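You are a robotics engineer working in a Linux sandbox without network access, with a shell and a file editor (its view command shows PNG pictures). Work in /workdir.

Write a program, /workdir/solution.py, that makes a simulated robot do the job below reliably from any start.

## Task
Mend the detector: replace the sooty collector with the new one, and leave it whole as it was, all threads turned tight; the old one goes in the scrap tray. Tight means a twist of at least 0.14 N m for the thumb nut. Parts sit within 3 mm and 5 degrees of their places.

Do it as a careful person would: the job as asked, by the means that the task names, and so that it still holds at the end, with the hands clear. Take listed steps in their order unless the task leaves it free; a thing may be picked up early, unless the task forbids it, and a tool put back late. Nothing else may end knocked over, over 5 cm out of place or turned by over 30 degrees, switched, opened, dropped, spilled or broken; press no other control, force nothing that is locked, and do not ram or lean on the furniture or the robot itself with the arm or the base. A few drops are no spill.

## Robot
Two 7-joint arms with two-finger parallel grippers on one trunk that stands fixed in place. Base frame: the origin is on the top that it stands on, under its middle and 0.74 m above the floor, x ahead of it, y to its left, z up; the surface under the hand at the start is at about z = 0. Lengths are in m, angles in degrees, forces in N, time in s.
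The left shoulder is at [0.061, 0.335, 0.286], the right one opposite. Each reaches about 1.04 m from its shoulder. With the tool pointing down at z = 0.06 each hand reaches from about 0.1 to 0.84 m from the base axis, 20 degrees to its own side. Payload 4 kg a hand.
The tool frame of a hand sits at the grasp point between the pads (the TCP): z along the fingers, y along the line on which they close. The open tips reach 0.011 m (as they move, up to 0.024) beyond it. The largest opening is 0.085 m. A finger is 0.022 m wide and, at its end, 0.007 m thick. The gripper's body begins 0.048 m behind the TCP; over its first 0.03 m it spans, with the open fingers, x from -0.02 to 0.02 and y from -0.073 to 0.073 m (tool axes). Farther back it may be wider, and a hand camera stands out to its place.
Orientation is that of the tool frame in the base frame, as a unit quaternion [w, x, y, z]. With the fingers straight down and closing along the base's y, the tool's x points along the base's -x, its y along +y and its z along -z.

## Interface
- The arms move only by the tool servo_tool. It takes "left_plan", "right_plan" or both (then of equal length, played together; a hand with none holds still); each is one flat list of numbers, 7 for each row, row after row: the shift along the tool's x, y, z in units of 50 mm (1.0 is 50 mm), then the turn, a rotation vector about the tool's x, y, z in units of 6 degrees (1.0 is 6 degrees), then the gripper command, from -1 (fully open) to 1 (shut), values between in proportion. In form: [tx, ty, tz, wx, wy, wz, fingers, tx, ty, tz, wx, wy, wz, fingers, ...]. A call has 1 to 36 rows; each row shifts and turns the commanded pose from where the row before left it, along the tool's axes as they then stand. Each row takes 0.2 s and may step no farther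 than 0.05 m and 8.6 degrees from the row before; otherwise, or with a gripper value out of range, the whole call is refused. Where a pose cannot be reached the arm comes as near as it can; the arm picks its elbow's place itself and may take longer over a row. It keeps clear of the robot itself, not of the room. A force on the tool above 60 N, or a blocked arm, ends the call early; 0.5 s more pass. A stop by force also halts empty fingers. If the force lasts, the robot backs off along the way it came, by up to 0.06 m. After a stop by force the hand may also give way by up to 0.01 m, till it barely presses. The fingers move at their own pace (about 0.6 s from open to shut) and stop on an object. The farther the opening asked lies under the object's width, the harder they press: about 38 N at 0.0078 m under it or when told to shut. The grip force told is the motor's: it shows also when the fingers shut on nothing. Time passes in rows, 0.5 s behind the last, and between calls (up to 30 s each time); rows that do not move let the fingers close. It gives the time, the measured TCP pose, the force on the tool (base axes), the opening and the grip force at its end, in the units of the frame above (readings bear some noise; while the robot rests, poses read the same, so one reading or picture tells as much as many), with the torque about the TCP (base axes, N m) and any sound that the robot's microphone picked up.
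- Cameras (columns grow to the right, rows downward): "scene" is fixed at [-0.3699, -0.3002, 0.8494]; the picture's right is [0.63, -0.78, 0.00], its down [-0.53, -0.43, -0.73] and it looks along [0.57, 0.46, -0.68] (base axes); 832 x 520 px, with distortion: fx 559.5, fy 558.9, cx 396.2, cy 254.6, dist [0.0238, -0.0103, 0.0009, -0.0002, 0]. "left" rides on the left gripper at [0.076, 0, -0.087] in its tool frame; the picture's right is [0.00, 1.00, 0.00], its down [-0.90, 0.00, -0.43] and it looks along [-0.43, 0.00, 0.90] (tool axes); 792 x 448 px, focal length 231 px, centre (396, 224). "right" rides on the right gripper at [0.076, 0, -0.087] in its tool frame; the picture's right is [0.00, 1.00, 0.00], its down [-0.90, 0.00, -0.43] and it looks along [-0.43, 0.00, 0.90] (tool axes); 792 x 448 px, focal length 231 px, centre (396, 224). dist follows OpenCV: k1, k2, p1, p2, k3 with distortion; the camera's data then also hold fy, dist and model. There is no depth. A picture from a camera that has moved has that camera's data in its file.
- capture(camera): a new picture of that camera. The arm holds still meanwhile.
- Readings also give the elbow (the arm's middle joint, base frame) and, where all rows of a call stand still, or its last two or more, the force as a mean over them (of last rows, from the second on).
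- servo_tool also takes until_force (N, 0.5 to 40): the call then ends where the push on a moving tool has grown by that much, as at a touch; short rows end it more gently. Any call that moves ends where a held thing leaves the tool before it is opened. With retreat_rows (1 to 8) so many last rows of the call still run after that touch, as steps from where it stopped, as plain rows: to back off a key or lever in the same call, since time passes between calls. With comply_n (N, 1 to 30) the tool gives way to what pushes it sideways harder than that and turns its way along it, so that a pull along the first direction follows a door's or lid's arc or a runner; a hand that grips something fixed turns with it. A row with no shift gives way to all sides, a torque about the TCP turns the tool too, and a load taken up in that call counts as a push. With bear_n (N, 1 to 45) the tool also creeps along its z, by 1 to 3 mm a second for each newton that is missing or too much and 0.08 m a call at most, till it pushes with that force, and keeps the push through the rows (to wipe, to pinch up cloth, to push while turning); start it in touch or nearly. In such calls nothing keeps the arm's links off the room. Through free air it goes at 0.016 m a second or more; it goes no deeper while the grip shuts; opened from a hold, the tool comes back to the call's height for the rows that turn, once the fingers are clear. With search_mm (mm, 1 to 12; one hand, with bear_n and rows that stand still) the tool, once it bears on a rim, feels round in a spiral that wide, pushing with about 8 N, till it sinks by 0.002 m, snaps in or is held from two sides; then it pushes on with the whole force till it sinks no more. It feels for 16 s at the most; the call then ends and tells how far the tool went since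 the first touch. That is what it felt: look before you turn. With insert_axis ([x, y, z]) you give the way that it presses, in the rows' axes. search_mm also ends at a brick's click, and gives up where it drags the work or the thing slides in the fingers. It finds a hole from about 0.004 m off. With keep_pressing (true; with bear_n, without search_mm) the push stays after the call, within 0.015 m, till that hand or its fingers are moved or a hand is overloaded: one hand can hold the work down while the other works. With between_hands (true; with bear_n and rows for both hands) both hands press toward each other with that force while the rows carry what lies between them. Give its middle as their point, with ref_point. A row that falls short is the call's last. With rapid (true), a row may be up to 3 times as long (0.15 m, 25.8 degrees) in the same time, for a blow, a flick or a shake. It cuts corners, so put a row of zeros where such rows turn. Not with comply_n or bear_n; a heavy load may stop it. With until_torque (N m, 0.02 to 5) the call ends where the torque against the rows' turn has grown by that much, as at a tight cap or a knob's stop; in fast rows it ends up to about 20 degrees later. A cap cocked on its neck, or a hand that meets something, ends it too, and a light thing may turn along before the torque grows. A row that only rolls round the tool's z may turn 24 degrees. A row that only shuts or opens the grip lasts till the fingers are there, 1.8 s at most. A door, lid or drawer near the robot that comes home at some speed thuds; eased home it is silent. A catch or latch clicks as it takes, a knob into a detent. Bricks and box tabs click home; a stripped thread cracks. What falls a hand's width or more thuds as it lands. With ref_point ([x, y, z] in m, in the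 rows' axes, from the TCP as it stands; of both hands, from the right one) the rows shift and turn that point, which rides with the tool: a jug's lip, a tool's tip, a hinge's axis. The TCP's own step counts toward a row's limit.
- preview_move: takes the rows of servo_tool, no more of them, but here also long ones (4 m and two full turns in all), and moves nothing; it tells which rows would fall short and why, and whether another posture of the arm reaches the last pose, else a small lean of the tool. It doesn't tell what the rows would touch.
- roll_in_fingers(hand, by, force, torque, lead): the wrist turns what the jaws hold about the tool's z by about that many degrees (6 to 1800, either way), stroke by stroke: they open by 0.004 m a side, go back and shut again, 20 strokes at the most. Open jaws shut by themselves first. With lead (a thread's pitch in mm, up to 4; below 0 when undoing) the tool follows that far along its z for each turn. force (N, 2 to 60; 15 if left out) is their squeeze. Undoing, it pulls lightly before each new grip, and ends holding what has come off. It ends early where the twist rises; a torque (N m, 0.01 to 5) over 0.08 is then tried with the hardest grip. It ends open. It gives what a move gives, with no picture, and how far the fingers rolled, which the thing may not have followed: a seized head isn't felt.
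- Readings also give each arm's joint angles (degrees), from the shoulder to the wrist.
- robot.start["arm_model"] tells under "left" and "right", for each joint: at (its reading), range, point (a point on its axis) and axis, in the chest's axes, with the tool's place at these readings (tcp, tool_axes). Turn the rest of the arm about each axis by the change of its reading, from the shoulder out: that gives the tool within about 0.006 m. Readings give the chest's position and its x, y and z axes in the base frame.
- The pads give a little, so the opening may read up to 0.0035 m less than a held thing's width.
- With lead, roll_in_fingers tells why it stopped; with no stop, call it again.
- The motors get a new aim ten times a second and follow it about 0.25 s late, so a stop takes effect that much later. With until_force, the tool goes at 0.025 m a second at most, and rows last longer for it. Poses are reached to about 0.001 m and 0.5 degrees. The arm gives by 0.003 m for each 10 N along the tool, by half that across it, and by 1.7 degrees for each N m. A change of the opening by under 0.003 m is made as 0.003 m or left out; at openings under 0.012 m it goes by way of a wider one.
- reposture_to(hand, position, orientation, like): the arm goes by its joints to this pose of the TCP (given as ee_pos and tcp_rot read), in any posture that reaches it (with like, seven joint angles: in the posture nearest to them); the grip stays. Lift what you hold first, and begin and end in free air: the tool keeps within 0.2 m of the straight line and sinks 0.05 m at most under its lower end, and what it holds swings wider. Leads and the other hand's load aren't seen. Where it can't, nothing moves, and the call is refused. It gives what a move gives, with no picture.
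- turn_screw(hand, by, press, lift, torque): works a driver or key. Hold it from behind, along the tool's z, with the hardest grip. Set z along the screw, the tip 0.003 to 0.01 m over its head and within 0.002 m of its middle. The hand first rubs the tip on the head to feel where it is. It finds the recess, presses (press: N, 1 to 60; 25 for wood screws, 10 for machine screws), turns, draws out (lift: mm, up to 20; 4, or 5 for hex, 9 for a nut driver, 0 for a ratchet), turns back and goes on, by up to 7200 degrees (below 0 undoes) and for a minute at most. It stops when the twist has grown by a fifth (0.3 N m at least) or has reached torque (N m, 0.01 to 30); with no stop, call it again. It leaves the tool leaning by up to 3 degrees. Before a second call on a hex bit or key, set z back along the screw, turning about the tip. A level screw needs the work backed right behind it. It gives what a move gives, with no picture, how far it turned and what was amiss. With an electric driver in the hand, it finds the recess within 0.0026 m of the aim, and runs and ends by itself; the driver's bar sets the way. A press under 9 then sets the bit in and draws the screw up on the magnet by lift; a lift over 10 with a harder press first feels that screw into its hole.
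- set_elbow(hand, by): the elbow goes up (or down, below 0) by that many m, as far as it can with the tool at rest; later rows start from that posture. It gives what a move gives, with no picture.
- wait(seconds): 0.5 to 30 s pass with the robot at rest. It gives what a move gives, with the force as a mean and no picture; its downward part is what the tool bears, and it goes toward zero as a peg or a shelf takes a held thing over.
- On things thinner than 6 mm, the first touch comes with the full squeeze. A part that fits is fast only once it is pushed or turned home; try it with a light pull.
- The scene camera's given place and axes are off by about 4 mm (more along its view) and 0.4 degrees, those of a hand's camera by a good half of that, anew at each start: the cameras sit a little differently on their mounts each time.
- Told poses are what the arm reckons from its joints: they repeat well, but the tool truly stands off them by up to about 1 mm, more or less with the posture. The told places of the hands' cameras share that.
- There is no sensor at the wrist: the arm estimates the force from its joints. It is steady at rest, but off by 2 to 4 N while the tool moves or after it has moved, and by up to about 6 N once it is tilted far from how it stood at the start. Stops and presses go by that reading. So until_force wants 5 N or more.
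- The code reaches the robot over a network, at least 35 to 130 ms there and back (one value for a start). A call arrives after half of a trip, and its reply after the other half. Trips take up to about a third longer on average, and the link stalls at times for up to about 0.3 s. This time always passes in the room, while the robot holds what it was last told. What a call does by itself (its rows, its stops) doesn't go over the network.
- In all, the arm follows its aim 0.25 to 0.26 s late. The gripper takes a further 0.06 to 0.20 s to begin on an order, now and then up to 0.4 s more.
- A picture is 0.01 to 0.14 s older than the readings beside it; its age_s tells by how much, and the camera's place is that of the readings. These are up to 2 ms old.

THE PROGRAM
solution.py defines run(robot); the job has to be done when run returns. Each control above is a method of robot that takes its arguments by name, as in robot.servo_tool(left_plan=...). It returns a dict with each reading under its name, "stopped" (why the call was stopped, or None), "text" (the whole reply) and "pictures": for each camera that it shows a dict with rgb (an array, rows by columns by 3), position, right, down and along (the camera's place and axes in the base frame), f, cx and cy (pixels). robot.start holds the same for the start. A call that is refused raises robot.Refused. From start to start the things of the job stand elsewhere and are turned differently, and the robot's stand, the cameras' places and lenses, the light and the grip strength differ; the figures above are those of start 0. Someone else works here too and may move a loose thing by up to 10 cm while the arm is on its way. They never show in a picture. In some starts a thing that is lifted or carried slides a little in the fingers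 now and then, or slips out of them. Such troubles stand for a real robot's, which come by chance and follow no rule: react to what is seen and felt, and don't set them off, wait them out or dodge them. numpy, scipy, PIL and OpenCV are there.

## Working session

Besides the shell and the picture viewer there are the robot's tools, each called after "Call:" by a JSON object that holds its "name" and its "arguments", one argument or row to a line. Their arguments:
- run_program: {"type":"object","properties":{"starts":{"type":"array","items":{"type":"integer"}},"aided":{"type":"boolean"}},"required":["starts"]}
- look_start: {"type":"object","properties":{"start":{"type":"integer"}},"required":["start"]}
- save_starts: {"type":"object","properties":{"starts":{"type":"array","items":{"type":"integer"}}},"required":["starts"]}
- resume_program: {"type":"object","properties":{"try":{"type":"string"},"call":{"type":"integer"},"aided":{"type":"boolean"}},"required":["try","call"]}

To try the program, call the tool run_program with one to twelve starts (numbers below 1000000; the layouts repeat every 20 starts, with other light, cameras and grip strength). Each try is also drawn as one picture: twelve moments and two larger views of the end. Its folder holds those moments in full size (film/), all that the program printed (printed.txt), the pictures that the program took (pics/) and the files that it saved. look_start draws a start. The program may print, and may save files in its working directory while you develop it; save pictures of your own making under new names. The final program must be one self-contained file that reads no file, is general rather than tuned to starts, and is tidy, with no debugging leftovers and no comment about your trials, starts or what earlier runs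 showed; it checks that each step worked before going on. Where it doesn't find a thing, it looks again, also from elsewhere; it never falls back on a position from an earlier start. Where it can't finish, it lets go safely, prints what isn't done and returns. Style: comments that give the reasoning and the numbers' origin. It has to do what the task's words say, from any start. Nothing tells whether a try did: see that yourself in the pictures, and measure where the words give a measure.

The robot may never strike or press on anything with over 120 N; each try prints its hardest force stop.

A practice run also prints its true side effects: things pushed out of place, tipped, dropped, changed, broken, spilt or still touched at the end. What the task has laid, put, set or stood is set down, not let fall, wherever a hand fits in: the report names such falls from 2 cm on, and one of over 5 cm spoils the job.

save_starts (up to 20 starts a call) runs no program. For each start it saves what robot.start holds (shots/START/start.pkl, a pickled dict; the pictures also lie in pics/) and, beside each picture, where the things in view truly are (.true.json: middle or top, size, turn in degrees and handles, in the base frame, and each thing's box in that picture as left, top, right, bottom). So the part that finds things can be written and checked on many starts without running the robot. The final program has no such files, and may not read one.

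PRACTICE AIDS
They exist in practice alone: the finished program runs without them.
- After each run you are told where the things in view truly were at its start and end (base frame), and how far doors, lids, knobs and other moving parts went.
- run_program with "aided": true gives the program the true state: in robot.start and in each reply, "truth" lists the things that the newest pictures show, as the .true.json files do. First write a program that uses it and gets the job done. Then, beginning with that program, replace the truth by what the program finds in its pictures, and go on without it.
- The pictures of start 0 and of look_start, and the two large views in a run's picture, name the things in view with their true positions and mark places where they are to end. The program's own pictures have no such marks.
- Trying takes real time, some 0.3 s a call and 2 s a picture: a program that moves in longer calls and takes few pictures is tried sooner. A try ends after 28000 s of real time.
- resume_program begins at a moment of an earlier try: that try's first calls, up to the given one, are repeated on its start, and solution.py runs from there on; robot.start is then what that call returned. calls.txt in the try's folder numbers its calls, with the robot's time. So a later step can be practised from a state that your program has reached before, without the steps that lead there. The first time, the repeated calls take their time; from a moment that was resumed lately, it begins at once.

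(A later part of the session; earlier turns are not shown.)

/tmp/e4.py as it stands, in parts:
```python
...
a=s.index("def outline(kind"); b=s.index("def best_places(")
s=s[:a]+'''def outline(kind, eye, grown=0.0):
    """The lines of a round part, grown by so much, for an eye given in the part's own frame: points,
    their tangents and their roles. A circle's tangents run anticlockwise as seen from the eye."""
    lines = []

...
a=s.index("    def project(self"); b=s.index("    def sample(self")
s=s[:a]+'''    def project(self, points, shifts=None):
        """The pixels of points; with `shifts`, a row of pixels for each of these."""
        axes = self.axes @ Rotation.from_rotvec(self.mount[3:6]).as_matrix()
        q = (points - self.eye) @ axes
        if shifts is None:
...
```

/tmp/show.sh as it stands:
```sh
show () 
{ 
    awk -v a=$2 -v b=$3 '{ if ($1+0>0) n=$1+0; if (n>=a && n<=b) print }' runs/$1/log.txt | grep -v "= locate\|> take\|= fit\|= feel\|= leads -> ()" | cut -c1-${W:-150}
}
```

```bash
cd /workdir; sed -n 262,540p src/g_job.py
```

```text
        """The (score, place) at which each of these pictures, taken alone, seems to show the part."""
        found = []
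        for view in views:
            spots = self.bench.worth_matching(part, view)
            for score, place, _ in locate([view], part.kind, spots, count=4) if len(spots) else []:
                # Clutter matches a lying part more easily than an upright one, and is densest on the detector.
                found.append((score - 0.03 * (place[4] != 0) - 0.06 * (part.kind.spot(place)[2] > TRAY_RIM), place))
        return found

    def confirm(self, part, lead):
        """Look at a lead from two sides. Returns whether the part is there, and the pictures."""
        bench, kind = self.bench, part.kind
        part.place = lead
        views = self.look_at(part.spot, part.top - part.spot[2] + 0.06, 2, part)
        if not self.sight(part, views, bench.footings(part, part.spot, 0.025, 0.001)):
            return False, views
        for seat in bench.seats(part):
            if apart(seat, part.place) < 0.004 and abs(part.place[2] - kind.seat) < (0.008 if kind is NUT else 0.004):
                self.seat(part, seat)
        return True, views

    def search(self, part, views=()):
        """Find a part that isn't where it was. Strong leads are followed at once, weak ones after
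        the whole table has been looked over."""
        bench, lookouts = self.bench, [part.place[:2], *LOOKOUTS]
        part.seated, bench.keep_out = False, bench.perch(part)
        # What is lost over its seat, or over the place where it was last found, has most likely dropped back.
        leads = [(0.5, np.array([*seat, bench.height_under(part, seat), 0, 0])) for seat in bench.seats(part)]
        leads += [(0.6, place) for place in part.tried[-1:]]
        leads = [lead for lead in leads if not views and apart(lead[1], part.place) < 0.015]

        def worth(lead):
            """A place loses credit each time that it is tried, till the part has been gripped."""
            return lead[0] - 0.12 * sum(apart(lead[1], place) < 0.015 for place in part.tried)

        for _ in range(len(lookouts) + 12):
            leads = sorted((lead for lead in leads + self.leads(part, views) if worth(lead) > WEAK), key=worth)
            if lookouts and not (leads and worth(leads[-1]) > STRONG):
                views = self.look_at(np.r_[lookouts.pop(0), 0], 0.22)
            elif leads:
                best = leads[-1][1]
                part.tried.append(best)
                leads = [lead for lead in leads if apart(lead[1], best) >= 0.015]
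                found, views = self.confirm(part, best)
                if found:
                    bench.keep_out = np.float32(0)
                    return
            else:
                break
        raise Failure(f"could not find the {part.name}")

    # -- Taking and setting down -------------------------------------------------------------------

    def hover(self, part, options, blocked):
        """Go above the best of these grasps, or else above a rough one. Sides from which the camera
        couldn't see the part count against a grasp, as do the poses at which the fingers were `blocked`."""
        bench = self.bench
        # The parts of the stack sit so close together that the map can't tell them apart.
        on_stack = part.seated or any(apart(part.place, seat) < 0.01 for seat in bench.seats(part))
        without = [part] + [p for p in bench.parts if p.seated and on_stack]

        def attempt(grasps):
            concealed = bench.concealed(part, [raised(o.pose, o.pose[2] + HOVER) for o in grasps])
            repeats = [sum(abs(wrap(o.pose[3] - pose[3], 180)) < 25 for pose in blocked) for o in grasps]
            extras = 3 * concealed * (not part.seated) + 8 * np.array(repeats)
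            return self.approach([o._replace(cost=o.cost + extra) for o, extra in zip(grasps, extras)], HOVER, without)

        self.hand.set_opening(gap_for(part.kind, part.place[4]))
        option = attempt(options) if part.seated or len(blocked) < 2 else None
        if not option and not part.seated:
            option = attempt(rough_grasps(part))
        if not option:
            raise Cornered(f"found no clear way to the {part.name}")
        self.hand.set_opening(option.gap)
        return option

    def reach_for(self, part, choose):
        """Bring the open fingers down around a part in one of the ways that `choose` gives for its
        place. Returns that option and whether the part was measured well."""
        hand, bench, settled, blocked = self.hand, self.bench, False, []
        for _ in range(9):
            kind, planned = part.kind, part.place
            option = self.hover(part, choose(planned), blocked)
            above, pose = hand.look(), option.pose
            moved = [p for p in bench.parts if p is not part and bench.misses(p, above)]
            if moved:
                self.search(moved[0])
                continue
            if not (part.seated or settled):
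                seen = self.sight(part, [above], Patch(part.spot, 0.025, 0.001).spots(part.spot[2]))
                turned = wrap(part.place[3] - planned[3])
                if not seen or part.kind is not kind or part.place[4] != planned[4] or abs(turned) > 45:
                    # One picture may miss it or mistake how it lies; two from different sides settle it.
                    settled = self.confirm(part, part.place)[0]
                    if not settled:
                        raise Lost
                    continue
                if apart(part.place, planned) > 0.006 or abs(turned) > 12:
                    continue
                pose = np.r_[part.place[:3] + turn(turned) @ (pose - planned)[:3], pose[3] + turned, pose[4]]
            hand.move(raised(pose, pose[2] + HOVER - 0.012))
            # The tips may graze the table 0.002 early; anything higher is in the way.
            hand.feel(pose[2], force=10, step=0.005, over=pose)
            if hand.pose[2] > pose[2] + 0.003 or not hand.is_over(pose):
                blocked, settled = blocked + [pose], False
            elif part.seated or part.place[4] or option.rough:
                return option._replace(pose=pose), False
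            else:
                # A second look, as it may have been moved meanwhile; the two give its height too.
                beside = hand.look()
                if not vanished(beside, kind, part.place):
                    place, agree = fit([above, beside], kind, part.place)
                    exact = agree > 0.35 and apart(place, part.place) < 0.003 and abs(place[2]) < 0.006
                    part.place = place if exact else part.place
                    return option._replace(pose=pose), exact
            hand.move(raised(pose, pose[2] + HOVER))
        raise Cornered(f"could not get the fingers around the {part.name}")

    def grip(self, part, option, measured):
        hand, kind, place = self.hand, part.kind, part.place
        hand.set_opening(None)
        if kind.length:
            # The jaws tell for certain whether the plate lies flat.
            part.kind, kind = PLATE, min(PLATE, EDGEWISE, key=lambda way: abs(way.width - hand.opening))
        widths = [2 * radius for radius, _, _ in kind.sections] if place[4] else [kind.width]
        least, most = (0.008, option.gap) if option.rough else (min(widths) - 0.0025, max(widths) + 0.0025)
        if not least < hand.opening < most:
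            self.back_off(kind)
            raise Lost
        hand.read(self.robot.wait(seconds=0.5))
        if option.rough and place[4]:
            # The jaws turn it the shorter way into line with them, about its middle.
            place = kind.resting(part.spot, place[3] + wrap(option.pose[3] - place[3], 180), place[4])
        if part.seated:
            part.seat_yaw = place[3] = option.pose[3]
        foot = orientation(hand.pose).T @ (place[:3] - hand.pose[:3])
        foot[1] = 0.0       # the jaws centre it
        if place[4]:
            # Its tilt counts as below 0 if its top points the other way than the hand's yaw.
            sense = 1 if abs(wrap(place[3] - hand.pose[3])) < 90 else -1
            sense = np.sign(option.tilt) if place[4] == 180 else sense
            self.load = Load(part, foot, 0.0, hand.pose[4] - sense * place[4], sense * abs(option.tilt))
        elif kind is EDGEWISE:
            fallen = (0, kind.radius + kind.height / 2, 0) - place[2] * UP @ orientation(hand.pose)
            self.load = Load(part, foot + fallen, 0.0, hand.pose[4], edgewise=True)
        else:
            self.load = Load(part, foot, place[3] - option.pose[3], hand.pose[4], 0.0, measured and not option.pose[4])
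        hand.holding = True

    def back_off(self, kind):
        self.hand.set_opening(max(self.hand.opening, kind.width) + 2 * PLAY)
        self.load = None
        self.hand.move(raised(self.hand.pose, self.hand.pose[2] + HOVER))

    def take(self, part, pitch):
        """Grip a part and draw it straight up till it is clear, even should it slide in the fingers."""
        hand = self.hand
        if sum(apart(place, part.place) < 0.015 for place in part.tried) >= 3 and not part.seated:
            raise Cornered(f"the {part.name} keeps slipping from the jaws where it is")
        self.unflip()
        if part.kind is NUT and part.seated:
            self.unscrew(part)
        else:
            self.grip(part, *self.reach_for(part, lambda place: grasps(part.kind, place, pitch)))
        foot, part.seated = self.load.place(hand.pose)[2], False
        rise = max(self.bench.height_under(part, part.spot) - foot, 0) + part.kind.reach + 0.005
        if hand.feel(hand.pose[2] + rise, force=20, step=0.005):
            self.back_off(part.kind)
            raise Lost
        part.tried = []

    def ways_out(self, part, resting):
        """Straight shifts, the best first, that begin a way to where a cornered part can be gripped."""
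        bench, clearance, surface = self.bench, self.clearance(part), part.surface
        # The map is drawn a little large, and a part may graze things or lean on one from the start.
        heights = cv2.erode(bench.heights((part,)), bench.patch.disc(0.004))
        room, stride = bench.room(part).clip(0, 0.03), 0.025
        later = [o for o in grasps(part.kind, resting, 0.0) if o.pose[4] % 24 == 0]

        def shift(cell):
            return np.r_[turn(part.place[3])[:, :2] @ cell * stride, 0, 0]

        def overlap(cell):
            return np.mean(bench.patch.lookup(heights, surface + shift(cell)[:3]) > surface[:, 2])

        # Breadth first over a grid along the part, till two steps past the first cell with room for a grasp.
        ways, seen, ranked, longest, allowed = [[(0, 0)]], {(0, 0)}, [], 14, overlap((0, 0)) + 0.015
        for way in ways:
            moved = shift(way[-1])
            margins = [clearance.of(hand_points(o.gap), o.pose + moved) for o in later
                       if self.hand.may_reach(o.pose + moved)]
            if len(way) > 1 and max(margins, default=0) > 0:
                ease = np.mean(np.maximum(margins, 0)) + max(margins) - 0.02 * stride * len(way)
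                ranked.append((ease + bench.patch.lookup(room, part.spot + moved[:3]) / 2, way))
                longest = min(longest, len(way) + 2) if max(margins) >= 0.007 else longest
            for step in sorted(product((0, -1, 1), repeat=2), key=np.count_nonzero):
                cell, half = (tuple(way[-1] + share * np.array(step)) for share in (1, 0.5))
                if len(way) < longest and cell not in seen and max(overlap(cell), overlap(half)) < allowed:
                    seen.add(cell)
                    ways.append(way + [cell])
        legs = [cell for _, way in sorted(ranked, reverse=True) for count, cell in list(enumerate(way))[:0:-1]
                if cell == tuple(count * np.array(way[1]))]
        return [shift(cell) for cell in dict.fromkeys(legs)]

    def drag(self, part):
        """Press the shut fingertips on a cornered part and slide it toward where it can be gripped."""
        hand, kind, clearance = self.hand, part.kind, self.clearance(part)
        resting = kind.resting(part.spot, part.place[3], kind.settled(part.place[4]))

        def slide(shift, pose):
            way = between(raised(pose, pose[2] + 0.002), raised(pose + shift, pose[2] + 0.002), 0.01, 1)
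            return [pose + shift] if all(clearance.of(hand_points(0.0), p) > 0 for p in way) else None

        hand.set_opening(0.0)
        for shift in self.ways_out(part, resting)[:15]:
            option = self.approach(touches(part), HOVER, (part,), partial(slide, shift))
            if option:
                hand.feel(part.spot[2] + TIPS + 0.002, over=option.pose)
                # A second at rest lets the push build up; 12 N is twice what the estimate of it may be off.
                rows = [hand.row()] * 5 + hand.rows_through(between(hand.pose, hand.pose + shift, 0.005, 1))
                hand.play(rows, bear_n=12, insert_axis=(-UP @ hand.axes).tolist())
                hand.move(raised(hand.pose, hand.pose[2] + HOVER))
                part.place, part.tried = resting + shift, []
                return
        raise Failure(f"the {part.name} lies where the hand can't get at it")

    def set_down(self, pose):
        """Lower the load from above a pose till it stands, and let go."""
        hand, load = self.hand, self.load
        level = load.part.kind.spot(load.place(pose))[2]
        hand.feel(pose[2] - 0.015, step=0.004, over=pose)
        released = load.released(hand.pose)
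        load.part.place = raised(released, level + load.part.kind.span(released[4])[0])
        if load.edgewise:
            # One finger pushes its top 0.016 aside, twice what it takes, and it falls in under the other.
            hand.set_opening(gap_for(EDGEWISE))
            high = raised(hand.pose, EDGEWISE.height - EDGEWISE.reach + TIPS)
            hand.move(high, high + np.r_[(PLAY + 0.016) * heading(high[3] + 90), 0, 0])
        self.back_off(load.part.kind)

    def park(self, pitch=0.0):
        """Set the load on a free piece of table from which it can be taken on."""
        hand, load, bench, kind = self.hand, self.load, self.bench, self.load.part.kind
        room, spots, options = bench.room(load.part), bench.patch.xy[::8, ::8].reshape(-1, 2), []
        length = kind.length - kind.width if kind is PLATE else kind.height * (load.tilt % 180 != 0)
        if abs(load.tilt) == load.part.place[4]:
            load.part.awkward.append(load.part.spot)
        for spot in load.part.awkward:
            spots = spots[np.linalg.norm(spots - spot[:2], axis=1) > 0.05]
        gap, clearance = max(gap_for(kind, load.tilt), hand.opening + 2 * PLAY), self.clearance()
        for yaw in yaws(0, 30):
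            spine = np.outer((-0.5, 0, 0.5), length * heading(yaw)[:2])
            spare = bench.patch.lookup(room, spots[:, None] + spine).min(axis=1) - kind.radius - 0.005
            # Near the detector, but each mm of room around the part is worth 3 mm of way. As the room
            # ends at least 0.013 short of any other thing, a spot that lacks 0.012 is the last resort.
            costs = np.linalg.norm(spots - bench.centre, axis=1) - 3 * np.minimum(spare, 0.025) + 2 * (spare <= 0)
            options += [Option(10 * cost, load.pose((*spot, 0.0), yaw), gap)
                        for cost, spot in zip(costs[spare > -0.012], spots[spare > -0.012])]

        def next_grasp(pose):
            """The way to an easy grasp there that turns the part further or lets it be delivered."""
            place = load.released(pose)
            for o in sorted(grasps(kind, place, pitch), key=lambda o: o.cost + abs(o.pose[3] - pose[3]) / 400):
                useful = abs(o.tilt) < place[4] if place[4] else o.pose[4] == pitch
                if useful and hand.may_reach(o.pose) and hand.strain(o.pose) < 1:
                    if clearance.of(hand_points(o.gap), raised(o.pose, o.pose[2] + 0.002)) >= 0.01:
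                        return [raised(o.pose, 0.18), o.pose]
            return None

        lift, as_wanted = kind.reach + 0.008, load.tilt == 0 and abs(load.pitch - pitch) < 1.5
        option = not as_wanted and self.approach(options, lift, sequel=next_grasp) or self.approach(options, lift)
        if not option:
            raise Failure(f"found no place to set down the {load.part.name}")
        self.set_down(option.pose)

    def still_held(self):
        """Whether a load that was reported gone has only shifted between the fingers. Down on the stack
        they would close on what it was threaded on, so there they let go in any case."""
        hand, part = self.hand, self.load.part
```

```bash
cd /workdir; . /tmp/show.sh; grep -n "search\|Lost\|reply\|fit_on" runs/064_start457/log.txt | cut -c1-170 | tail -40; echo; grep -n "search\|Lost\|reply" runs/064_start450/log.txt | cut -c1-170 | tail
```

```text
23:21 t=35 > search new collector (V V V V V)
128:187    reply ['stopped in row 7 (right hand): the arm was blocked; the commanded pose is now the measured one']
140:202 t=406     ! grip Lost 
141:202 t=406   ! take Lost 
142:202 t=406   > search chimney
171:229 t=482     ! grip Lost 
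172:229 t=482   ! take Lost 
173:229 t=482   > search chimney
214:271 t=560     > search clamp plate
233:296 t=602     ! grip Lost 
234:296 t=602   ! take Lost 
235:296 t=602   > search insulator ring
277:353 t=713     ! grip Lost 
278:353 t=713   ! take Lost 
279:353 t=713   > search insulator ring
355:446    reply ['stopped in row 3 (right hand): the held thing left the tool; the commanded pose is now the measured one']
356:446 t=908     ! feel Lost 
357:446 t=908     ! set_down Lost 
358:446 t=908   ! park Lost 
359:447 t=910   > search insulator ring
399:498    reply ['right hand out of reach, approached as far as the arm can: row 1']
425:542    reply ['right hand out of reach, approached as far as the arm can: row 1']
427:544    reply ['right hand out of reach, approached as far as the arm can: row 1']
488:674    reply ['right hand out of reach, approached as far as the arm can: row 1']
489:675 t=1220   > search insulator ring
581:802    reply ['right hand out of reach, approached as far as the arm can: row 1']
583:804    reply ['right hand out of reach, approached as far as the arm can: row 1']
601:841 t=1459     ! grip Lost 
602:841 t=1459   ! take Lost 
603:841 t=1459   > search sooty collector
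618:863    reply ['right hand out of reach, approached as far as the arm can: row 1']
620:865    reply ['right hand out of reach, approached as far as the arm can: row 1']
645:897    reply ['right hand out of reach, approached as far as the arm can: row 1']
683:950 t=1649   > fit_on [0.1379 0.1347 0.0480] list49
694:959 t=1660   < fit_on -> True 
709:973 t=1680   > fit_on [0.1379 0.1347 0.0590] list49
719:983 t=1697   < fit_on -> True 
740:1004 t=1734   > fit_on [0.1379 0.1347 0.0500] list49
751:1013 t=1749   < fit_on -> True 

23:21 t=33 > search new collector (V V V V V)
74:117    reply ['stopped in row 7 (right hand): the held thing left the tool; the commanded pose is now the measured one']
75:117 t=230     ! approach Lost 
76:117 t=230   ! park Lost 
77:118    reply ['heard: thud, thud']
78:118 t=232   > search first thumb nut
110:158 t=343   ! search Failure could not find the first thumb nut
```

```bash
cd /workdir; . /tmp/show.sh; W=170 show 064_start457 1013 1200 | grep -v preview | head -70; echo ------; W=170 show 064_start450 100 125 | grep -v preview | head -40; cat runs/064_start450/printed.txt | tail -5
```

```text
1013 t=1749     stray mm 0.636 K0.028 0
1013 t=1749     = load_stray 0 -> 0.001 [0.1385 0.1350 0.0504 -0.2 -0.0] 
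          T detec[0.139, 0.136, 0.083]y-57.0t0 
1013 t=1749   < fit_on -> True 
1015 t=1751 STEP fitting the clamp plate
          T new c[0.138, 0.136, 0.07]y-71.0t0 detec[0.138, 0.136, 0.083]y-56.0t0 clamp[0.138, 0.136, 0.085]y-48.0t0 thumb[0.015, 0.201, 0.007]y-43.0t0 thumb[0.047, 0.136,
1015 t=1751 > carry clamp plate f
1018 t=1757     = approach -> O(0.7 [0.2341 0.1217 0.0245 -60.8 0.0] t0 g60) 
1020 t=1758     = sight -> True clamp plate [0.1454 0.0410 0.0000 129.7 0.0] 
          T clamp[0.138, 0.136, 0.085]y-50.0t0 
1020 t=1758     = approach -> None 
1020 t=1758     = approach -> None 
1020 t=1758     ! reach_for Cornered found no clear way to the clamp plate
1020 t=1758   ! take Cornered found no clear way to the clamp plate
1021 t=1764   = approach -> None 
1021 t=1764   = approach -> None 
1021 t=1764   = approach -> None 
1021 t=1764   = approach -> None 
1021 t=1764   = approach -> None 
1021 t=1764   = approach -> None 
1021 t=1764   = approach -> None 
1021 t=1764   = approach -> None 
1021 t=1764   = approach -> None 
1021 t=1764   = approach -> None 
1021 t=1764   = approach -> None 
1021 t=1764   = approach -> None 
1021 t=1764   = approach -> None 
1021 t=1764   = approach -> None 
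1021 t=1764   = approach -> None 
1021 t=1764 ! carry Failure the clamp plate lies where the hand can't get at it
1021 t=1764 > withdraw
END T new c[0.138, 0.136, 0.07]y-71.0t0 detec[0.138, 0.136, 0.083]y-56.0t0 clamp[0.138, 0.136, 0.085]y-50.0t0 thumb[0.015, 0.201, 0.007]y-43.0t0 thumb[0.047, 0.136, 0.007
------
103 t=203       = twist -188.000 -> -188.231  22.100 (-0.040 -0.110 -0.120) 
108 t=213       = twist -188.000 -> -188.468  21.600 (0.230 0.060 -0.160) 
113 t=222       = twist -188.000 -> -188.145  21.600 (-0.160 0.220 -0.200) 
115 t=225   > park 0.000
117    reply ['stopped in row 7 (right hand): the held thing left the tool; the commanded pose is now the measured one']
117 t=230     ! approach Lost 
117 t=230   ! park Lost 
118    reply ['heard: thud, thud']
118 t=232   > search first thumb nut
120 t=235     = approach -> O(0.0 [0.0889 0.0877 0.2200 -60.0 0.0] t0 g0) 
122 t=236     = leads -> ((-0.016 [0.1961 0.2805 0.0040 171.0 40.0]) (0.202 [0.1457 0.2312 0.1042 153.3 104.7]) (0.000 [-0.2533 -0.1168 0.0000 0.0 0.0]) (0.000 [-0.2413 -
124 t=248     = approach -> O(0.0 [0.2125 -0.0217 0.2200 -60.0 0.0] t0 g0) 
Stopped while taking off the first nut: could not find the first thumb nut.
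Not done: taking off the first nut; taking off the second nut; taking off the clamp plate; taking off the chimney; taking off the insulator ring; scrapping the sooty collector; fitting the new collector; fitting the insulator ring; fitting the chimney; fitting the clamp plate; screwing on the first nut; screwing on the second nut; tightening the first nut; checking the scrap tray.
```

```bash
cd /workdir; . /tmp/show.sh; W=260 show 064_start457 150 300 | grep -v preview | grep -v "twist\|leads" | head -110
```

```text
168 t=345   > park 0.000
170 t=353     = approach -> O(0.7 [0.0140 0.2000 0.0265 0.0 0.0] t0 g40) cpu3
172 t=356        LOW elbow (0.245 0.015 0.441)
173 t=358     = set_down [0.0140 0.2000 0.0265 0.0 0.0] -> None [0.0147 0.1999 0.0774 0.1 -0.1] 
173 t=358 STEP taking off the clamp plate
          T new c[0.261, 0.187, 0.022]y-62.0t0 detec[0.138, 0.135, 0.083]y-90.0t0 clamp[0.138, 0.135, 0.085]y-90.0t0 thumb[0.015, 0.201, 0.007]y-43.0t0 thumb[0.047, 0.136, 0.007]y24.0t0 sooty[0.138, 0.135, 0.07]y-90.0t0 scrap[0.192, -0.032, 0.013]y-84.0t0
173 t=358 > carry clamp plate
176 t=364     = approach -> O(0.0 [0.1379 0.1347 0.1045 -90.3 0.0] t0 g60) 
180 t=370     = reach_for -> (O(0.0 [0.1379 0.1347 0.1045 -90.3 0.0] t0 g60) False) clamp plate [0.1379 0.1347 0.0800 89.7 0.0] 
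182 t=372     = grip -> None 42.200 [0.0002 0.0000 0.0238] 0.083 0.000 False 
183 t=375   > park 0.000
187    reply ['stopped in row 7 (right hand): the arm was blocked; the commanded pose is now the measured one']
189 t=387        LOW elbow (0.264 0.009 0.430)
189 t=387     = approach -> O(1.1 [0.2061 0.3118 0.0238 -60.0 0.1] t0 g60) 
192 t=391     = set_down [0.2061 0.3118 0.0238 -60.0 0.1] -> None [0.2052 0.3123 0.1132 -59.9 0.1] 
192 t=391 STEP taking off the chimney
          T new c[0.262, 0.187, 0.022]y-65.0t0 detec[0.207, 0.31, 0.033]y-57.0t0 clamp[0.208, 0.31, 0.035]y-58.0t0 thumb[0.015, 0.201, 0.007]y-43.0t0 thumb[0.047, 0.136, 0.007]y24.0t0 sooty[0.235, 0.193, 0.014]y150.0t90 scrap[0.192, -0.032, 0.013]y-84.0t0
192 t=391 > carry chimney
195 t=397     = approach -> O(0.0 [0.1379 0.1347 0.1080 -60.3 0.0] t0 g46) 
199 t=402     = reach_for -> (O(0.0 [0.1379 0.1347 0.1080 -60.3 0.0] t0 g46) False) chimney [0.1379 0.1347 0.0500 89.7 0.0] 
202 t=406     ! grip Lost 
202 t=406   ! take Lost 
202 t=406   > search chimney
202 t=406     > confirm chimney [0.1379 0.1347 0.0920 0.0 0.0]
204 t=410       = approach -> O(0.0 [0.1504 0.1130 0.2180 -60.0 0.0] t0 g0) 
208 t=417       = approach -> O(0.0 [0.1162 0.1222 0.2180 -150.0 0.0] t0 g0) 
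210 t=418       = sight -> False chimney [0.1379 0.1347 0.0920 0.0 0.0] 
          T detec[0.207, 0.31, 0.033]y-57.0t0 cpu25
210 t=418     < confirm -> (False (V V)) 
210 t=418     > confirm chimney [0.2048 0.3058 0.0100 0.0 0.0]
212 t=451       = approach -> O(0.0 [0.1831 0.2933 0.1360 -150.0 0.0] t0 g0) 
216 t=458       = approach -> O(0.0 [0.2173 0.2841 0.1360 -60.0 0.0] t0 g0) 
218 t=459       = sight -> True chimney [0.2070 0.3102 -0.0000 0.0 0.0] 
          T detec[0.207, 0.31, 0.033]y-57.0t0 cpu7
218 t=459     < confirm -> (True (V V)) 
220 t=470     = approach -> O(0.7 [0.2070 0.3102 0.0580 -60.0 0.0] t0 g46) 
222 t=471     = sight -> True chimney [0.2068 0.3101 -0.0000 0.0 0.0] 
          T detec[0.207, 0.31, 0.033]y-57.0t0 
226 t=478     = reach_for -> (O(0.7 [0.2068 0.3101 0.0580 -60.0 0.0] t0 g46) True) chimney [0.2067 0.3101 0.0001 0.0 0.0] cpu4
229 t=482     ! grip Lost 
229 t=482   ! take Lost 
229 t=482   > search chimney
229 t=482     > confirm chimney [0.2048 0.3058 0.0100 0.0 0.0]
231 t=486       = approach -> O(0.0 [0.2173 0.2841 0.1360 -60.0 0.0] t0 g0) 
235 t=492       = approach -> O(0.0 [0.1831 0.2933 0.1360 -150.0 0.0] t0 g0) 
237 t=493       = sight -> True chimney [0.2070 0.3103 -0.0000 -0.0 0.0] 
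          T detec[0.207, 0.31, 0.033]y-58.0t0 cpu7
237 t=493     < confirm -> (True (V V)) 
240 t=505     = approach -> O(0.7 [0.2070 0.3103 0.0580 -150.0 0.0] t0 g46) 
242 t=506     = sight -> True chimney [0.2070 0.3105 -0.0000 -0.0 0.0] 
          T detec[0.207, 0.31, 0.033]y-58.0t0 
247 t=517     = approach -> O(0.7 [0.2070 0.3105 0.0580 -180.0 0.0] t0 g46) 
249 t=518     = sight -> True chimney [0.2071 0.3104 -0.0000 -0.0 0.0] 
          T detec[0.207, 0.31, 0.033]y-58.0t0 
254 t=530     = approach -> O(1.2 [0.2071 0.3104 0.0730 -210.0 0.0] t0 g46 ROUGH) 
256 t=531     = sight -> True chimney [0.2072 0.3100 -0.0000 -0.0 0.0] 
          T detec[0.207, 0.31, 0.033]y-58.0t0 
258 t=537     = reach_for -> (O(1.2 [0.2072 0.3100 0.0730 -210.0 0.0] t0 g46 ROUGH) False) chimney [0.2072 0.3100 -0.0000 -0.0 0.0] cpu13
260 t=539     = grip -> None 27.900 [0.0007 0.0000 0.0728] 0.228 0.000 False 
261 t=542   > park 0.000
263 t=549     = approach -> O(0.9 [0.2372 0.1205 0.0728 -210.0 0.2] t0 g46) 
266 t=555     = set_down [0.2372 0.1205 0.0728 -210.0 0.2] -> None [0.2377 0.1210 0.1237 -210.1 0.3] 
266 t=555 STEP taking off the insulator ring
          T insul[0.138, 0.135, 0.049]y-92.0t0 new c[0.262, 0.187, 0.022]y-65.0t0 insul[0.233, 0.19, 0.015]y150.0t90 detec[0.239, 0.121, 0.033]y-58.0t0 clamp[0.24, 0.121, 0.035]y-61.0t0 thumb[0.015, 0.201, 0.007]y-43.0t0 thumb[0.047, 0.136, 0.007]y24.0t0 sooty
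266 t=555 > carry insulator ring
269 t=559     = approach -> O(0.0 [0.1379 0.1347 0.0850 -210.3 0.0] t0 g47) 
271 t=560     > search clamp plate
273 t=565       = approach -> O(0.8 [0.2339 0.2961 0.2190 -210.0 -15.0] t0 g0) 
277 t=573       = approach -> O(0.0 [0.1783 0.0125 0.2200 -210.0 0.0] t0 g0) 
279 t=574       > confirm clamp plate [0.2408 0.1222 0.0300 120.0 0.0]
281 t=581         = approach -> O(3.0 [0.2192 0.1097 0.1000 -150.0 0.0] t0 g0) 
285 t=588         = approach -> O(4.5 [0.2533 0.1006 0.1000 -60.0 0.0] t0 g0) 
287 t=589         = sight -> True clamp plate [0.2341 0.1217 -0.0000 119.2 0.0] 
          T clamp[0.24, 0.121, 0.035]y-61.0t0 
287 t=589       < confirm -> (True (V V)) 
289 t=593     = approach -> O(0.0 [0.1379 0.1347 0.0850 -60.3 0.0] t0 g47) 
293 t=598     = reach_for -> (O(0.0 [0.1379 0.1347 0.0850 -60.3 0.0] t0 g47) False) insulator ring [0.1379 0.1347 0.0590 89.7 0.0] cpu15
296 t=602     ! grip Lost 
296 t=602   ! take Lost 
296 t=602   > search insulator ring
296 t=602     > confirm insulator ring [0.1379 0.1347 0.0920 0.0 0.0]
298 t=606       = approach -> O(0.0 [0.1504 0.1130 0.1660 -60.0 0.0] t0 g0) 
```

```bash
cd /workdir; sed -n 178,193p runs/064_start457/calls.txt | cut -c1-260; ls runs/064_start457/ runs/064_start457/film; ls runs/064_start457/pics | sed -n 1,30p | tr '\n' ' '
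```

```text
178 365.6 s capture
179 367.4 s servo_tool
180 369.6 s servo_tool
181 370.8 s servo_tool
182 371.9 s wait
183 374.9 s servo_tool
184 377.4 s preview_move
185 382.2 s servo_tool
186 382.3 s preview_move
187 384.8 s servo_tool
188 384.9 s preview_move
189 387.4 s servo_tool
190 388.5 s servo_tool
191 389.7 s servo_tool
192 390.9 s servo_tool
193 392.1 s servo_tool
runs/064_start457/:
calls.txt
film
film.png
log.txt
looks.pkl
pics
printed.txt
solution.py
states.pkl

runs/064_start457/film:
00_0s.png
01_65s.png
02_126s.png
03_180s.png
04_284s.png
05_398s.png
06_658s.png
07_907s.png
08_1121s.png
09_1311s.png
10_1612s.png
11_1792s.png
000_left.json 000_left.png 000_right.json 000_right.png 000_scene.json 000_scene.png 006_right.json 006_right.png 011_right.json 011_right.png 016_right.json 016_right.png 021_right.json 021_right.png 026_right.json 026_right.png 031_right.json 031_right.png 036_right.json 036_right.png 045_right.json 045_right.png 1002_right.json 1002_right.png 1006_right.json 1006_right.png 1013_right.json 1013_right.png 1018_right.json 1018_right.png 
```

```bash
cd /workdir; cat src/d_hand.py
```

```text
# ------------------------------------------------------------------------------------------------
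# The hand. A pose is (x, y, z, yaw, pitch): fingers down, leaned by pitch about the line on which
# they close, then turned by yaw about the vertical. Yaw is not wrapped, as the wrist winds up.
# ------------------------------------------------------------------------------------------------

SHUT = 1.0
WIDEST = 0.085
TIPS = 0.024          # how far the fingertips reach beyond the TCP when they are nearly shut
PAD = 0.011           # half a finger's width
WRIST = 0.31          # how far behind the TCP the wrist's axes meet
CAMERA = np.array([0.076, 0.0, -0.087])     # its place in the hand's frame
LOW_ELBOW = 0.44      # the leaflet's height of 0.265, the arm's radius of 0.075 and 0.1 to spare
TOUCH = 6.0           # N; the force estimate wanders by 2 to 4 N while the arm moves
STROKE = 23.5         # degrees a row; a plain roll may have 24


def orientation(pose):
    return turn(pose[3], 180 + pose[4])


def wrist(pose):
    return pose[:3] - WRIST * orientation(pose)[:, 2]


def yaws(start=0.0, step=15.0):
    """Yaws in steps from one, over all that the wrist might reach."""
    return wrap(start) + np.arange(-360, 361, step)


def between(start, end, step, degrees):
    """Evenly spaced poses from start (left out) to end."""
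    count = max(np.linalg.norm((end - start)[:3]) / step, np.linalg.norm((end - start)[3:]) / degrees, 1)
    return list(np.linspace(start, end, int(np.ceil(count)) + 1)[1:])


def box_points(low, high, spacing=0.008):
    """Points all over the faces of a box."""
    lines = [np.linspace(a, b, int(np.ceil((b - a) / spacing)) + 1) for a, b in zip(low, high)]
    points = np.stack(np.meshgrid(*lines), axis=-1).reshape(-1, 3)
    return points[(np.isclose(points, low) | np.isclose(points, high)).any(axis=1)]


@lru_cache(maxsize=None)
def part_points(kind):
    """A part's surface in its own frame."""
    if kind.length:
        return box_points((*-kind.size / 2, 0.002), (*kind.size / 2, kind.height))
    return np.vstack([radius * heading(np.arange(0, 360, 30.0)) + h * UP
                      for radius, low, high in kind.sections for h in np.linspace(low, high, 4)])


@lru_cache(maxsize=200)
def hand_points(opening):
    """The hand's surface in its own frame, by the robot's data sheet and a little generous.
    The pads are drawn 0.006 thicker inward, as nothing else may get between them and a part."""
    half = opening / 2
    arm = [0.047 * heading(np.arange(0, 360, 15.0)) - z * UP for z in np.arange(0.078, WRIST + 0.06, 0.025)]
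    pad = box_points((-PAD, half - 0.006, -0.018), (PAD, half + 0.008, TIPS))
    return np.vstack([pad, pad * [1, -1, 1],
                      box_points((-0.02, -half - 0.031, -0.048), (0.02, half + 0.031, -0.018)),   # links
                      box_points((-0.02, -0.073, -0.09), (0.02, 0.073, -0.048)),                  # body
                      box_points((0.04, -0.047, -0.125), (0.095, 0.047, -0.078), 0.012),          # camera
                      *arm])


class Hand:
    def __init__(self, robot, side):
        self.robot, self.side = robot, side
        self.shoulder = np.array([0.061, 0.335 if side == "left" else -0.335, 0.286])
        model = robot.start["arm_model"][side]
        # The arms mirror each other: the last joint counts with the yaw on one, against it on the other.
        self.joint_sense = -np.sign(np.dot(model["axis"][6], model["tool_axes"][2]))
        self.mount = np.zeros(8)
        self.table_level = self.table_colour = None
        self.fingers = -1.0
        self.holding = False
        self.wrist_offset = None
        self.read(robot.start)
        self.easy_joints, self.easy_offset = self.joints, self.wrist_offset      # elbow up, as at the start

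    def read(self, reply):
        w, x, y, z = reply[self.side + "_tcp_rot"]
        self.axes = Rotation.from_quat([x, y, z, w]).as_matrix()
        yaw = np.degrees(np.arctan2(-self.axes[0, 1], self.axes[1, 1]))
        pitch = np.degrees(np.arctan2(self.axes[2, 0], -self.axes[2, 2]))
        self.pose = np.r_[reply[self.side + "_ee_pos"], yaw, pitch]
        # The last joint tells which of the yaws a full turn apart this is.
        self.joints = reply[self.side + "_joint angles"]
        joint = self.joint_sense * self.joints[6]
        if self.wrist_offset is not None:
            self.pose[3] += 360 * round((joint - self.wrist_turn(self.pose)) / 360)
        self.wrist_offset = joint - self.pose[3] + self.swing(self.pose)
        self.opening = reply[self.side + "_opening"]
        self.elbow = reply[self.side + "_elbow"]
        self.stopped = reply.get("stopped")

    def capture(self):
        return self.robot.capture(camera=self.side)["pictures"][self.side]

    def look(self):
        self.read(self.robot.wait(seconds=0.5))     # the arm creeps on for a moment after a move
        picture = self.capture()
        self.table_level = self.table_level or max(float(np.median(picture["rgb"][:220])), 1.0)
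        # The grain, 0.8 of 255 even in the dark, differs from picture to picture, so dim ones are averaged.
        more = [self.capture()["rgb"] for _ in range(min(int(80 / self.table_level), 20) - 1)]
        rgb = brightened(np.mean([picture["rgb"], *more], axis=0), self.table_level)
        view = View({**picture, "rgb": rgb}, self.pose[:3], self.mount, self.table_colour)
        self.table_colour = view.table_colour
        return view

    def row(self, shift=(0, 0, 0), degrees=(0, 0, 0)):
        return [float(v) for v in (*np.divide(shift, 0.05), *np.divide(degrees, 6.0), self.fingers)]

    def roll(self, degrees, rate):
        count = int(abs(degrees) / (rate + 1e-9)) + 1
        return [self.row(degrees=(0, 0, degrees / count))] * count

    def rows_through(self, poses):
        position, axes, rows = self.pose[:3], self.axes, []
        # A push may have rolled the hand sideways, which no pose describes; that is undone first.
        askew = Rotation.from_matrix(axes.T @ orientation(self.pose)).as_rotvec(degrees=True)
        if np.linalg.norm(askew) > 1:
            count = int(np.linalg.norm(askew) / 7.5) + 1
            axes, rows = orientation(self.pose), [self.row(degrees=askew / count)] * count
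        for pose in poses:
            goal = orientation(pose)
            rows.append(self.row(axes.T @ (pose[:3] - position),
                                 Rotation.from_matrix(axes.T @ goal).as_rotvec(degrees=True)))
            position, axes = pose[:3], goal
        return rows

    def play(self, rows, **options):
        """Run the rows; True if the robot ended them early."""
        for first in range(0, len(rows), 36):
            plan = [value for row in rows[first:first + 36] for value in row]
            self.read(self.robot.servo_tool(**{self.side + "_plan": plan}, **options))
            if self.holding and (self.opening < 0.005 or "left the tool" in (self.stopped or "")):
                self.holding = False
                raise Lost
            if self.stopped:
                return True
        return False

    def move(self, *corners):
        """Through free air, resting for a row at each corner so that it isn't cut. A load goes at
        0.1 m a second, so that it would fall on the spot rather than roll away."""
        poses, step = [self.pose], 0.02 if self.holding else 0.04
        for corner in corners:
            if len(poses) == 1 or not np.allclose(corner, poses[-1]):
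                poses += between(poses[-1], corner, step, 7.5) + [corner]
        rows = self.rows_through(poses[1:])
        # When the hand leans, the arm may let its elbow sink, by some 0.01 a row, so that is watched.
        leaning = max(abs(pose[4]) for pose in poses) > 20
        stride = 4 if leaning else len(rows)
        for first in range(0, len(rows), stride):
            if leaning and self.elbow[2] < LOW_ELBOW:
                with suppress(self.robot.Refused):
                    self.read(self.robot.set_elbow(hand=self.side, by=0.1))
            if self.play(rows[first:first + stride]):
                raise Failure(f"the arm was stopped on its way: {self.stopped}")

    def feel(self, z, force=TOUCH, step=0.003, over=None):
        """Straight up or down to z, above the pose `over`; True if it met something before."""
        goal = raised(self.pose if over is None else over, z)
        return self.play(self.rows_through(between(self.pose, goal, step, 7.5)), until_force=force)

    def set_opening(self, opening):
        """Shut with the full force for None, else go to that opening."""
        self.holding = False
        fingers = SHUT if opening is None else 1 - 2 * min(opening / WIDEST, 1)
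        if fingers != self.fingers:
            self.fingers = fingers
            self.play([self.row()])

    def grips(self):
        """Whether something is between the shut fingers; empty ones would close within 0.6 s."""
        self.play([self.row()] * 3)
        self.holding = self.opening > 0.005
        return self.holding

    def twist(self, degrees, rate=STROKE, **options):
        """Shut the fingers and roll the wrist, above 0 the way that tightens; returns how far."""
        start, self.fingers, self.holding = self.pose[3], SHUT, True
        self.play([self.row()] + self.roll(degrees, rate), **options)
        return start - self.pose[3]

    def wind_back(self, pose, opening):
        """Open the fingers and roll back to a pose. They are centred on it only afterwards, as
        the pose that is read in or right after a grip is a strained one."""
        self.set_opening(opening)
        if self.play(self.roll(self.pose[3] - pose[3], STROKE)):
            raise Failure(f"the wrist was stopped: {self.stopped}")
        self.move(pose)

    def regain_posture(self):
        """Go by the joints to the easy posture, with the TCP where it is and the last joint at its middle."""
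        pose = np.r_[self.pose[:3], self.swing(self.pose) - self.easy_offset, 0.0]
        x, y, z, w = Rotation.from_matrix(orientation(pose)).as_quat().tolist()
        with suppress(self.robot.Refused):
            reply = self.robot.reposture_to(hand=self.side, position=pose[:3].tolist(), orientation=[w, x, y, z],
                                            like=[*self.easy_joints[:6], 0.0])
            self.wrist_offset = self.easy_offset
            self.read(reply)

    def can_follow(self, corners):
        """Whether the robot itself finds the whole way in reach and clear of its own body."""
        poses = [self.pose]
        for corner in corners:
            poses += between(poses[-1], corner, 0.08, 35.0)
        plan = [value for row in self.rows_through(poses[1:]) for value in row]
        try:
            return "fall short" not in self.robot.preview_move(**{self.side + "_plan": plan})["text"]
        except self.robot.Refused:
            return False

    def swing(self, pose):
        return np.degrees(np.arctan2(pose[1] - self.shoulder[1], pose[0] - self.shoulder[0]))

    def wrist_turn(self, pose):
        """The last joint's angle to expect at a pose: it makes up for the arm's swing as well."""
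        return self.wrist_offset + pose[3] - self.swing(pose)

    def stretch(self, pose):
        """How far the wrist is from the shoulder; the elbow allows 0.243 to 0.73."""
        return np.linalg.norm(wrist(pose) - self.shoulder)

    def tuck(self, pose):
        """How far the wrist bends the fingers under while the elbow is up, for an upper arm of 0.42 and
        a forearm of 0.314. Rather than bend them the other way, the arm drops its elbow."""
        stretch = self.stretch(pose)
        fingers = orientation(pose)[:, 2] @ (wrist(pose) - self.shoulder) / stretch
        forearm = (stretch ** 2 + 0.314 ** 2 - 0.42 ** 2) / (2 * stretch * 0.314)
        return np.degrees(np.subtract(*np.arccos(np.clip([fingers, forearm], -1, 1))))

    def may_reach(self, pose):
        """A quick guess before the robot is asked."""
        return 0.255 < self.stretch(pose) < 0.68 and abs(self.wrist_turn(pose)) < 155

    def strain(self, pose):
        """0 for an easy pose. It grows toward the last joint's ends and near the shoulder, where the
        elbow has to swing low or wildly, and where the hand leans back toward the post."""
        wound = abs(self.easy_offset + pose[3] - self.swing(pose))
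        return (max(wound - 110, 0) / 30 + 50 * max(0.31 - self.stretch(pose), 0) + max(-15 - self.tuck(pose), 0) / 10
                + 0.4 * abs(pose[4]) * max(0.2 - wrist(pose)[0], 0))

    def is_over(self, pose):
        """Where a pose is out of reach, the arm comes as near as it can without reporting a stop."""
        return apart(self.pose, pose) < 0.005 and np.abs(self.pose - pose)[3:].max() < 4
```

```bash
cd /workdir; ls runs/064_start457/pics | grep -E "^(17|18|19|20)[0-9]_right.png"; grep -n "^18[3-9]\|^19[0-3]" runs/064_start457/log.txt | cut -c1-250; python -c "
from PIL import Image
import glob
fs=['runs/064_start457/film/04_284s.png','runs/064_start457/film/05_398s.png']+sorted(glob.glob('runs/064_start457/pics/1[79][0-9]_right.png'))[:2]
print(fs)
ims=[Image.open(f).convert('RGB').resize((800,480)) for f in fs]
W=Image.new('RGB',(1600,960))
for i,im in enumerate(ims): W.paste(im,((i%2)*800,(i//2)*480))
W.save('/tmp/a.png')"; cat dev/shim.py | head -80
```

```text
126:183 t=375     = feel 0.154 -> False 154.200 
127:183 t=375   > park 0.000
128:187    reply ['stopped in row 7 (right hand): the arm was blocked; the commanded pose is now the measured one']
129:189 t=387        LOW elbow (0.264 0.009 0.430)
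130:189 t=387     = approach -> O(1.1 [0.2061 0.3118 0.0238 -60.0 0.1] t0 g60) 
131:190 t=388     = feel 0.009 -> True 63.300 
132:192 t=391     = set_down [0.2061 0.3118 0.0238 -60.0 0.1] -> None [0.2052 0.3123 0.1132 -59.9 0.1] 
133:192 t=391 STEP taking off the chimney
135:192 t=391 > carry chimney
136:192 t=391   > take chimney 0.000
['runs/064_start457/film/04_284s.png', 'runs/064_start457/film/05_398s.png']


# ---- development shim ----
import time as _time, traceback as _tb, pickle as _pk
_LOG=open('log.txt','w'); _STATE={}
def _fmt(x):
    if isinstance(x,Option): return f'O({x.cost:.1f} {_fmt(x.pose)} t{x.tilt:.0f} g{x.gap*1000:.0f}{" ROUGH" if x.rough else ""})'
    if isinstance(x,Part): return x.name
    if isinstance(x,Kind): return f'K{x.width}'
    if isinstance(x,np.ndarray):
        if x.size>8: return f'arr{x.shape}'
        return '['+' '.join(f'{v:.4f}' if i<3 and abs(v)<1 else f'{v:.1f}' for i,v in enumerate(x.ravel()))+']'
    if isinstance(x,float): return f'{x:.3f}'
    if isinstance(x,View): return 'V'
    if isinstance(x,(list,tuple)):
        return f'list{len(x)}' if len(x)>5 else '('+' '.join(_fmt(v) for v in x)+')'
    if callable(x): return 'f'
    return str(x)[:90]
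def _log(*a): _LOG.write(f"{_STATE.get('n',0)} t={_STATE.get('t',0):.0f} "+'  '*_STATE.get('d',0)+' '.join(_fmt(x) for x in a)+'\n'); _LOG.flush()
def _truth(name=None):
    out=[]
    for t in _STATE.get('truth',[]):
        if t['name'] in('leaflet',) or 'centre' not in t: continue
        if name is None or t['name'].split()[-1] in name and (not name.endswith('collector') or t['name']==name): out.append(f"{t['name'][:5]}{t['centre']}y{t.get('yaw')}t{t.get('tilt')}")
    return ' '.join(out)
def _wrap(owner,name,before=False,after=None,args=True):
    f=globals()[name] if owner is None else getattr(owner,name)
    def g(*a,**k):
        shown=(a if owner is None else a[1:]) if args else ()
        if before: _log('>',name,*shown)
        _STATE['d']=_STATE.get('d',0)+before; c=_time.process_time()
        try: o=f(*a,**k)
        except (Lost,Failure) as e:
            _STATE['d']-=before; _log('!',name,type(e).__name__,str(e)); raise
        _STATE['d']-=before; c=_time.process_time()-c
        if not before or o is not None or after: _log('<' if before else '=',name,*(() if before else shown),'->',o,*(after(*a) if after else ()),f'cpu{c:.0f}' if c>3 and not before else '')
        return o
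    if owner is None: globals()[name]=g
    else: setattr(owner,name,g)
_T=lambda name:'\n          T '+_truth(name) if _STATE.get('truth') else ''
class _S(str): pass
_fmt0=_fmt
def _fmt(x): return x if isinstance(x,_S) else _fmt0(x)
for _n in('confirm','search','carry','take','park','unscrew','tighten','fit_on','scrapped','withdraw','sweep'): _wrap(Job,_n,True)
_wrap(Job,'approach',args=False)
_wrap(Job,'leads',args=False)
_wrap(Job,'pitch_for_tray')
_wrap(Job,'find_tray',args=False,after=lambda s,*a:(s.bench.tray,))
_wrap(Job,'sight',args=False,after=lambda s,p,*a:(p,p.place,_S(_T(p.name))))
_wrap(Job,'reach_for',args=False,after=lambda s,p,*a:(p,p.place))
_wrap(Job,'grip',args=False,after=lambda s,p,*a:(s.hand.opening*1000,s.load.foot,s.load.pitch,s.load.tilt,s.load.exact))
_wrap(Job,'set_down',after=lambda s,*a:(s.hand.pose,))
_wrap(Job,'load_stray',after=lambda s,*a:(s.load.place(s.hand.pose),_S(_T(s.load.part.name))))
_stray=stray
def stray(*a):
    o=_stray(*a); _log('stray mm',float(o*1000),a[1],a[3]); return o
for _n in('locate','fit','calibrate'): _wrap(None,_n,args=False)
_wrap(Hand,'feel',after=lambda s,*a:(s.pose[2]*1000,))
_wrap(Hand,'twist',after=lambda s,*a:(s.stopped or '',s.opening*1000,_STATE.get('moment')))
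_steps=Job.steps
def _steps2(self):
    def mk(name,step):
        def g():
            _STATE['d']=0; _STATE['step']=name; _save(self,('step',name)); _log('STEP',name); _LOG.write('          T '+_truth()+'\n')
            try: step()
            except (Failure,Lost): raise
            except Exception: _LOG.write(_tb.format_exc()); print(_tb.format_exc()[-700:]); raise
        return g
    return [(n,mk(n,s)) for n,s in _steps(self)]
Job.steps=_steps2
_LOOKS=[]
_look=Hand.look
def _look2(self,*a,**k):
    v=_look(self,*a,**k); _LOOKS.append(dict(told=v.told,mount=v.mount,colour=v.table_colour,truth=_STATE.get('truth'),pose=self.pose.copy(),opening=self.opening,n=_STATE['n'])); return v
Hand.look=_look2
class _Robot:
    def __init__(s,r): s._r=r; s.start=r.start; s.Refused=r.Refused
    def __getattr__(s,k):
        f=getattr(s._r,k)
        def g(**kw):
```

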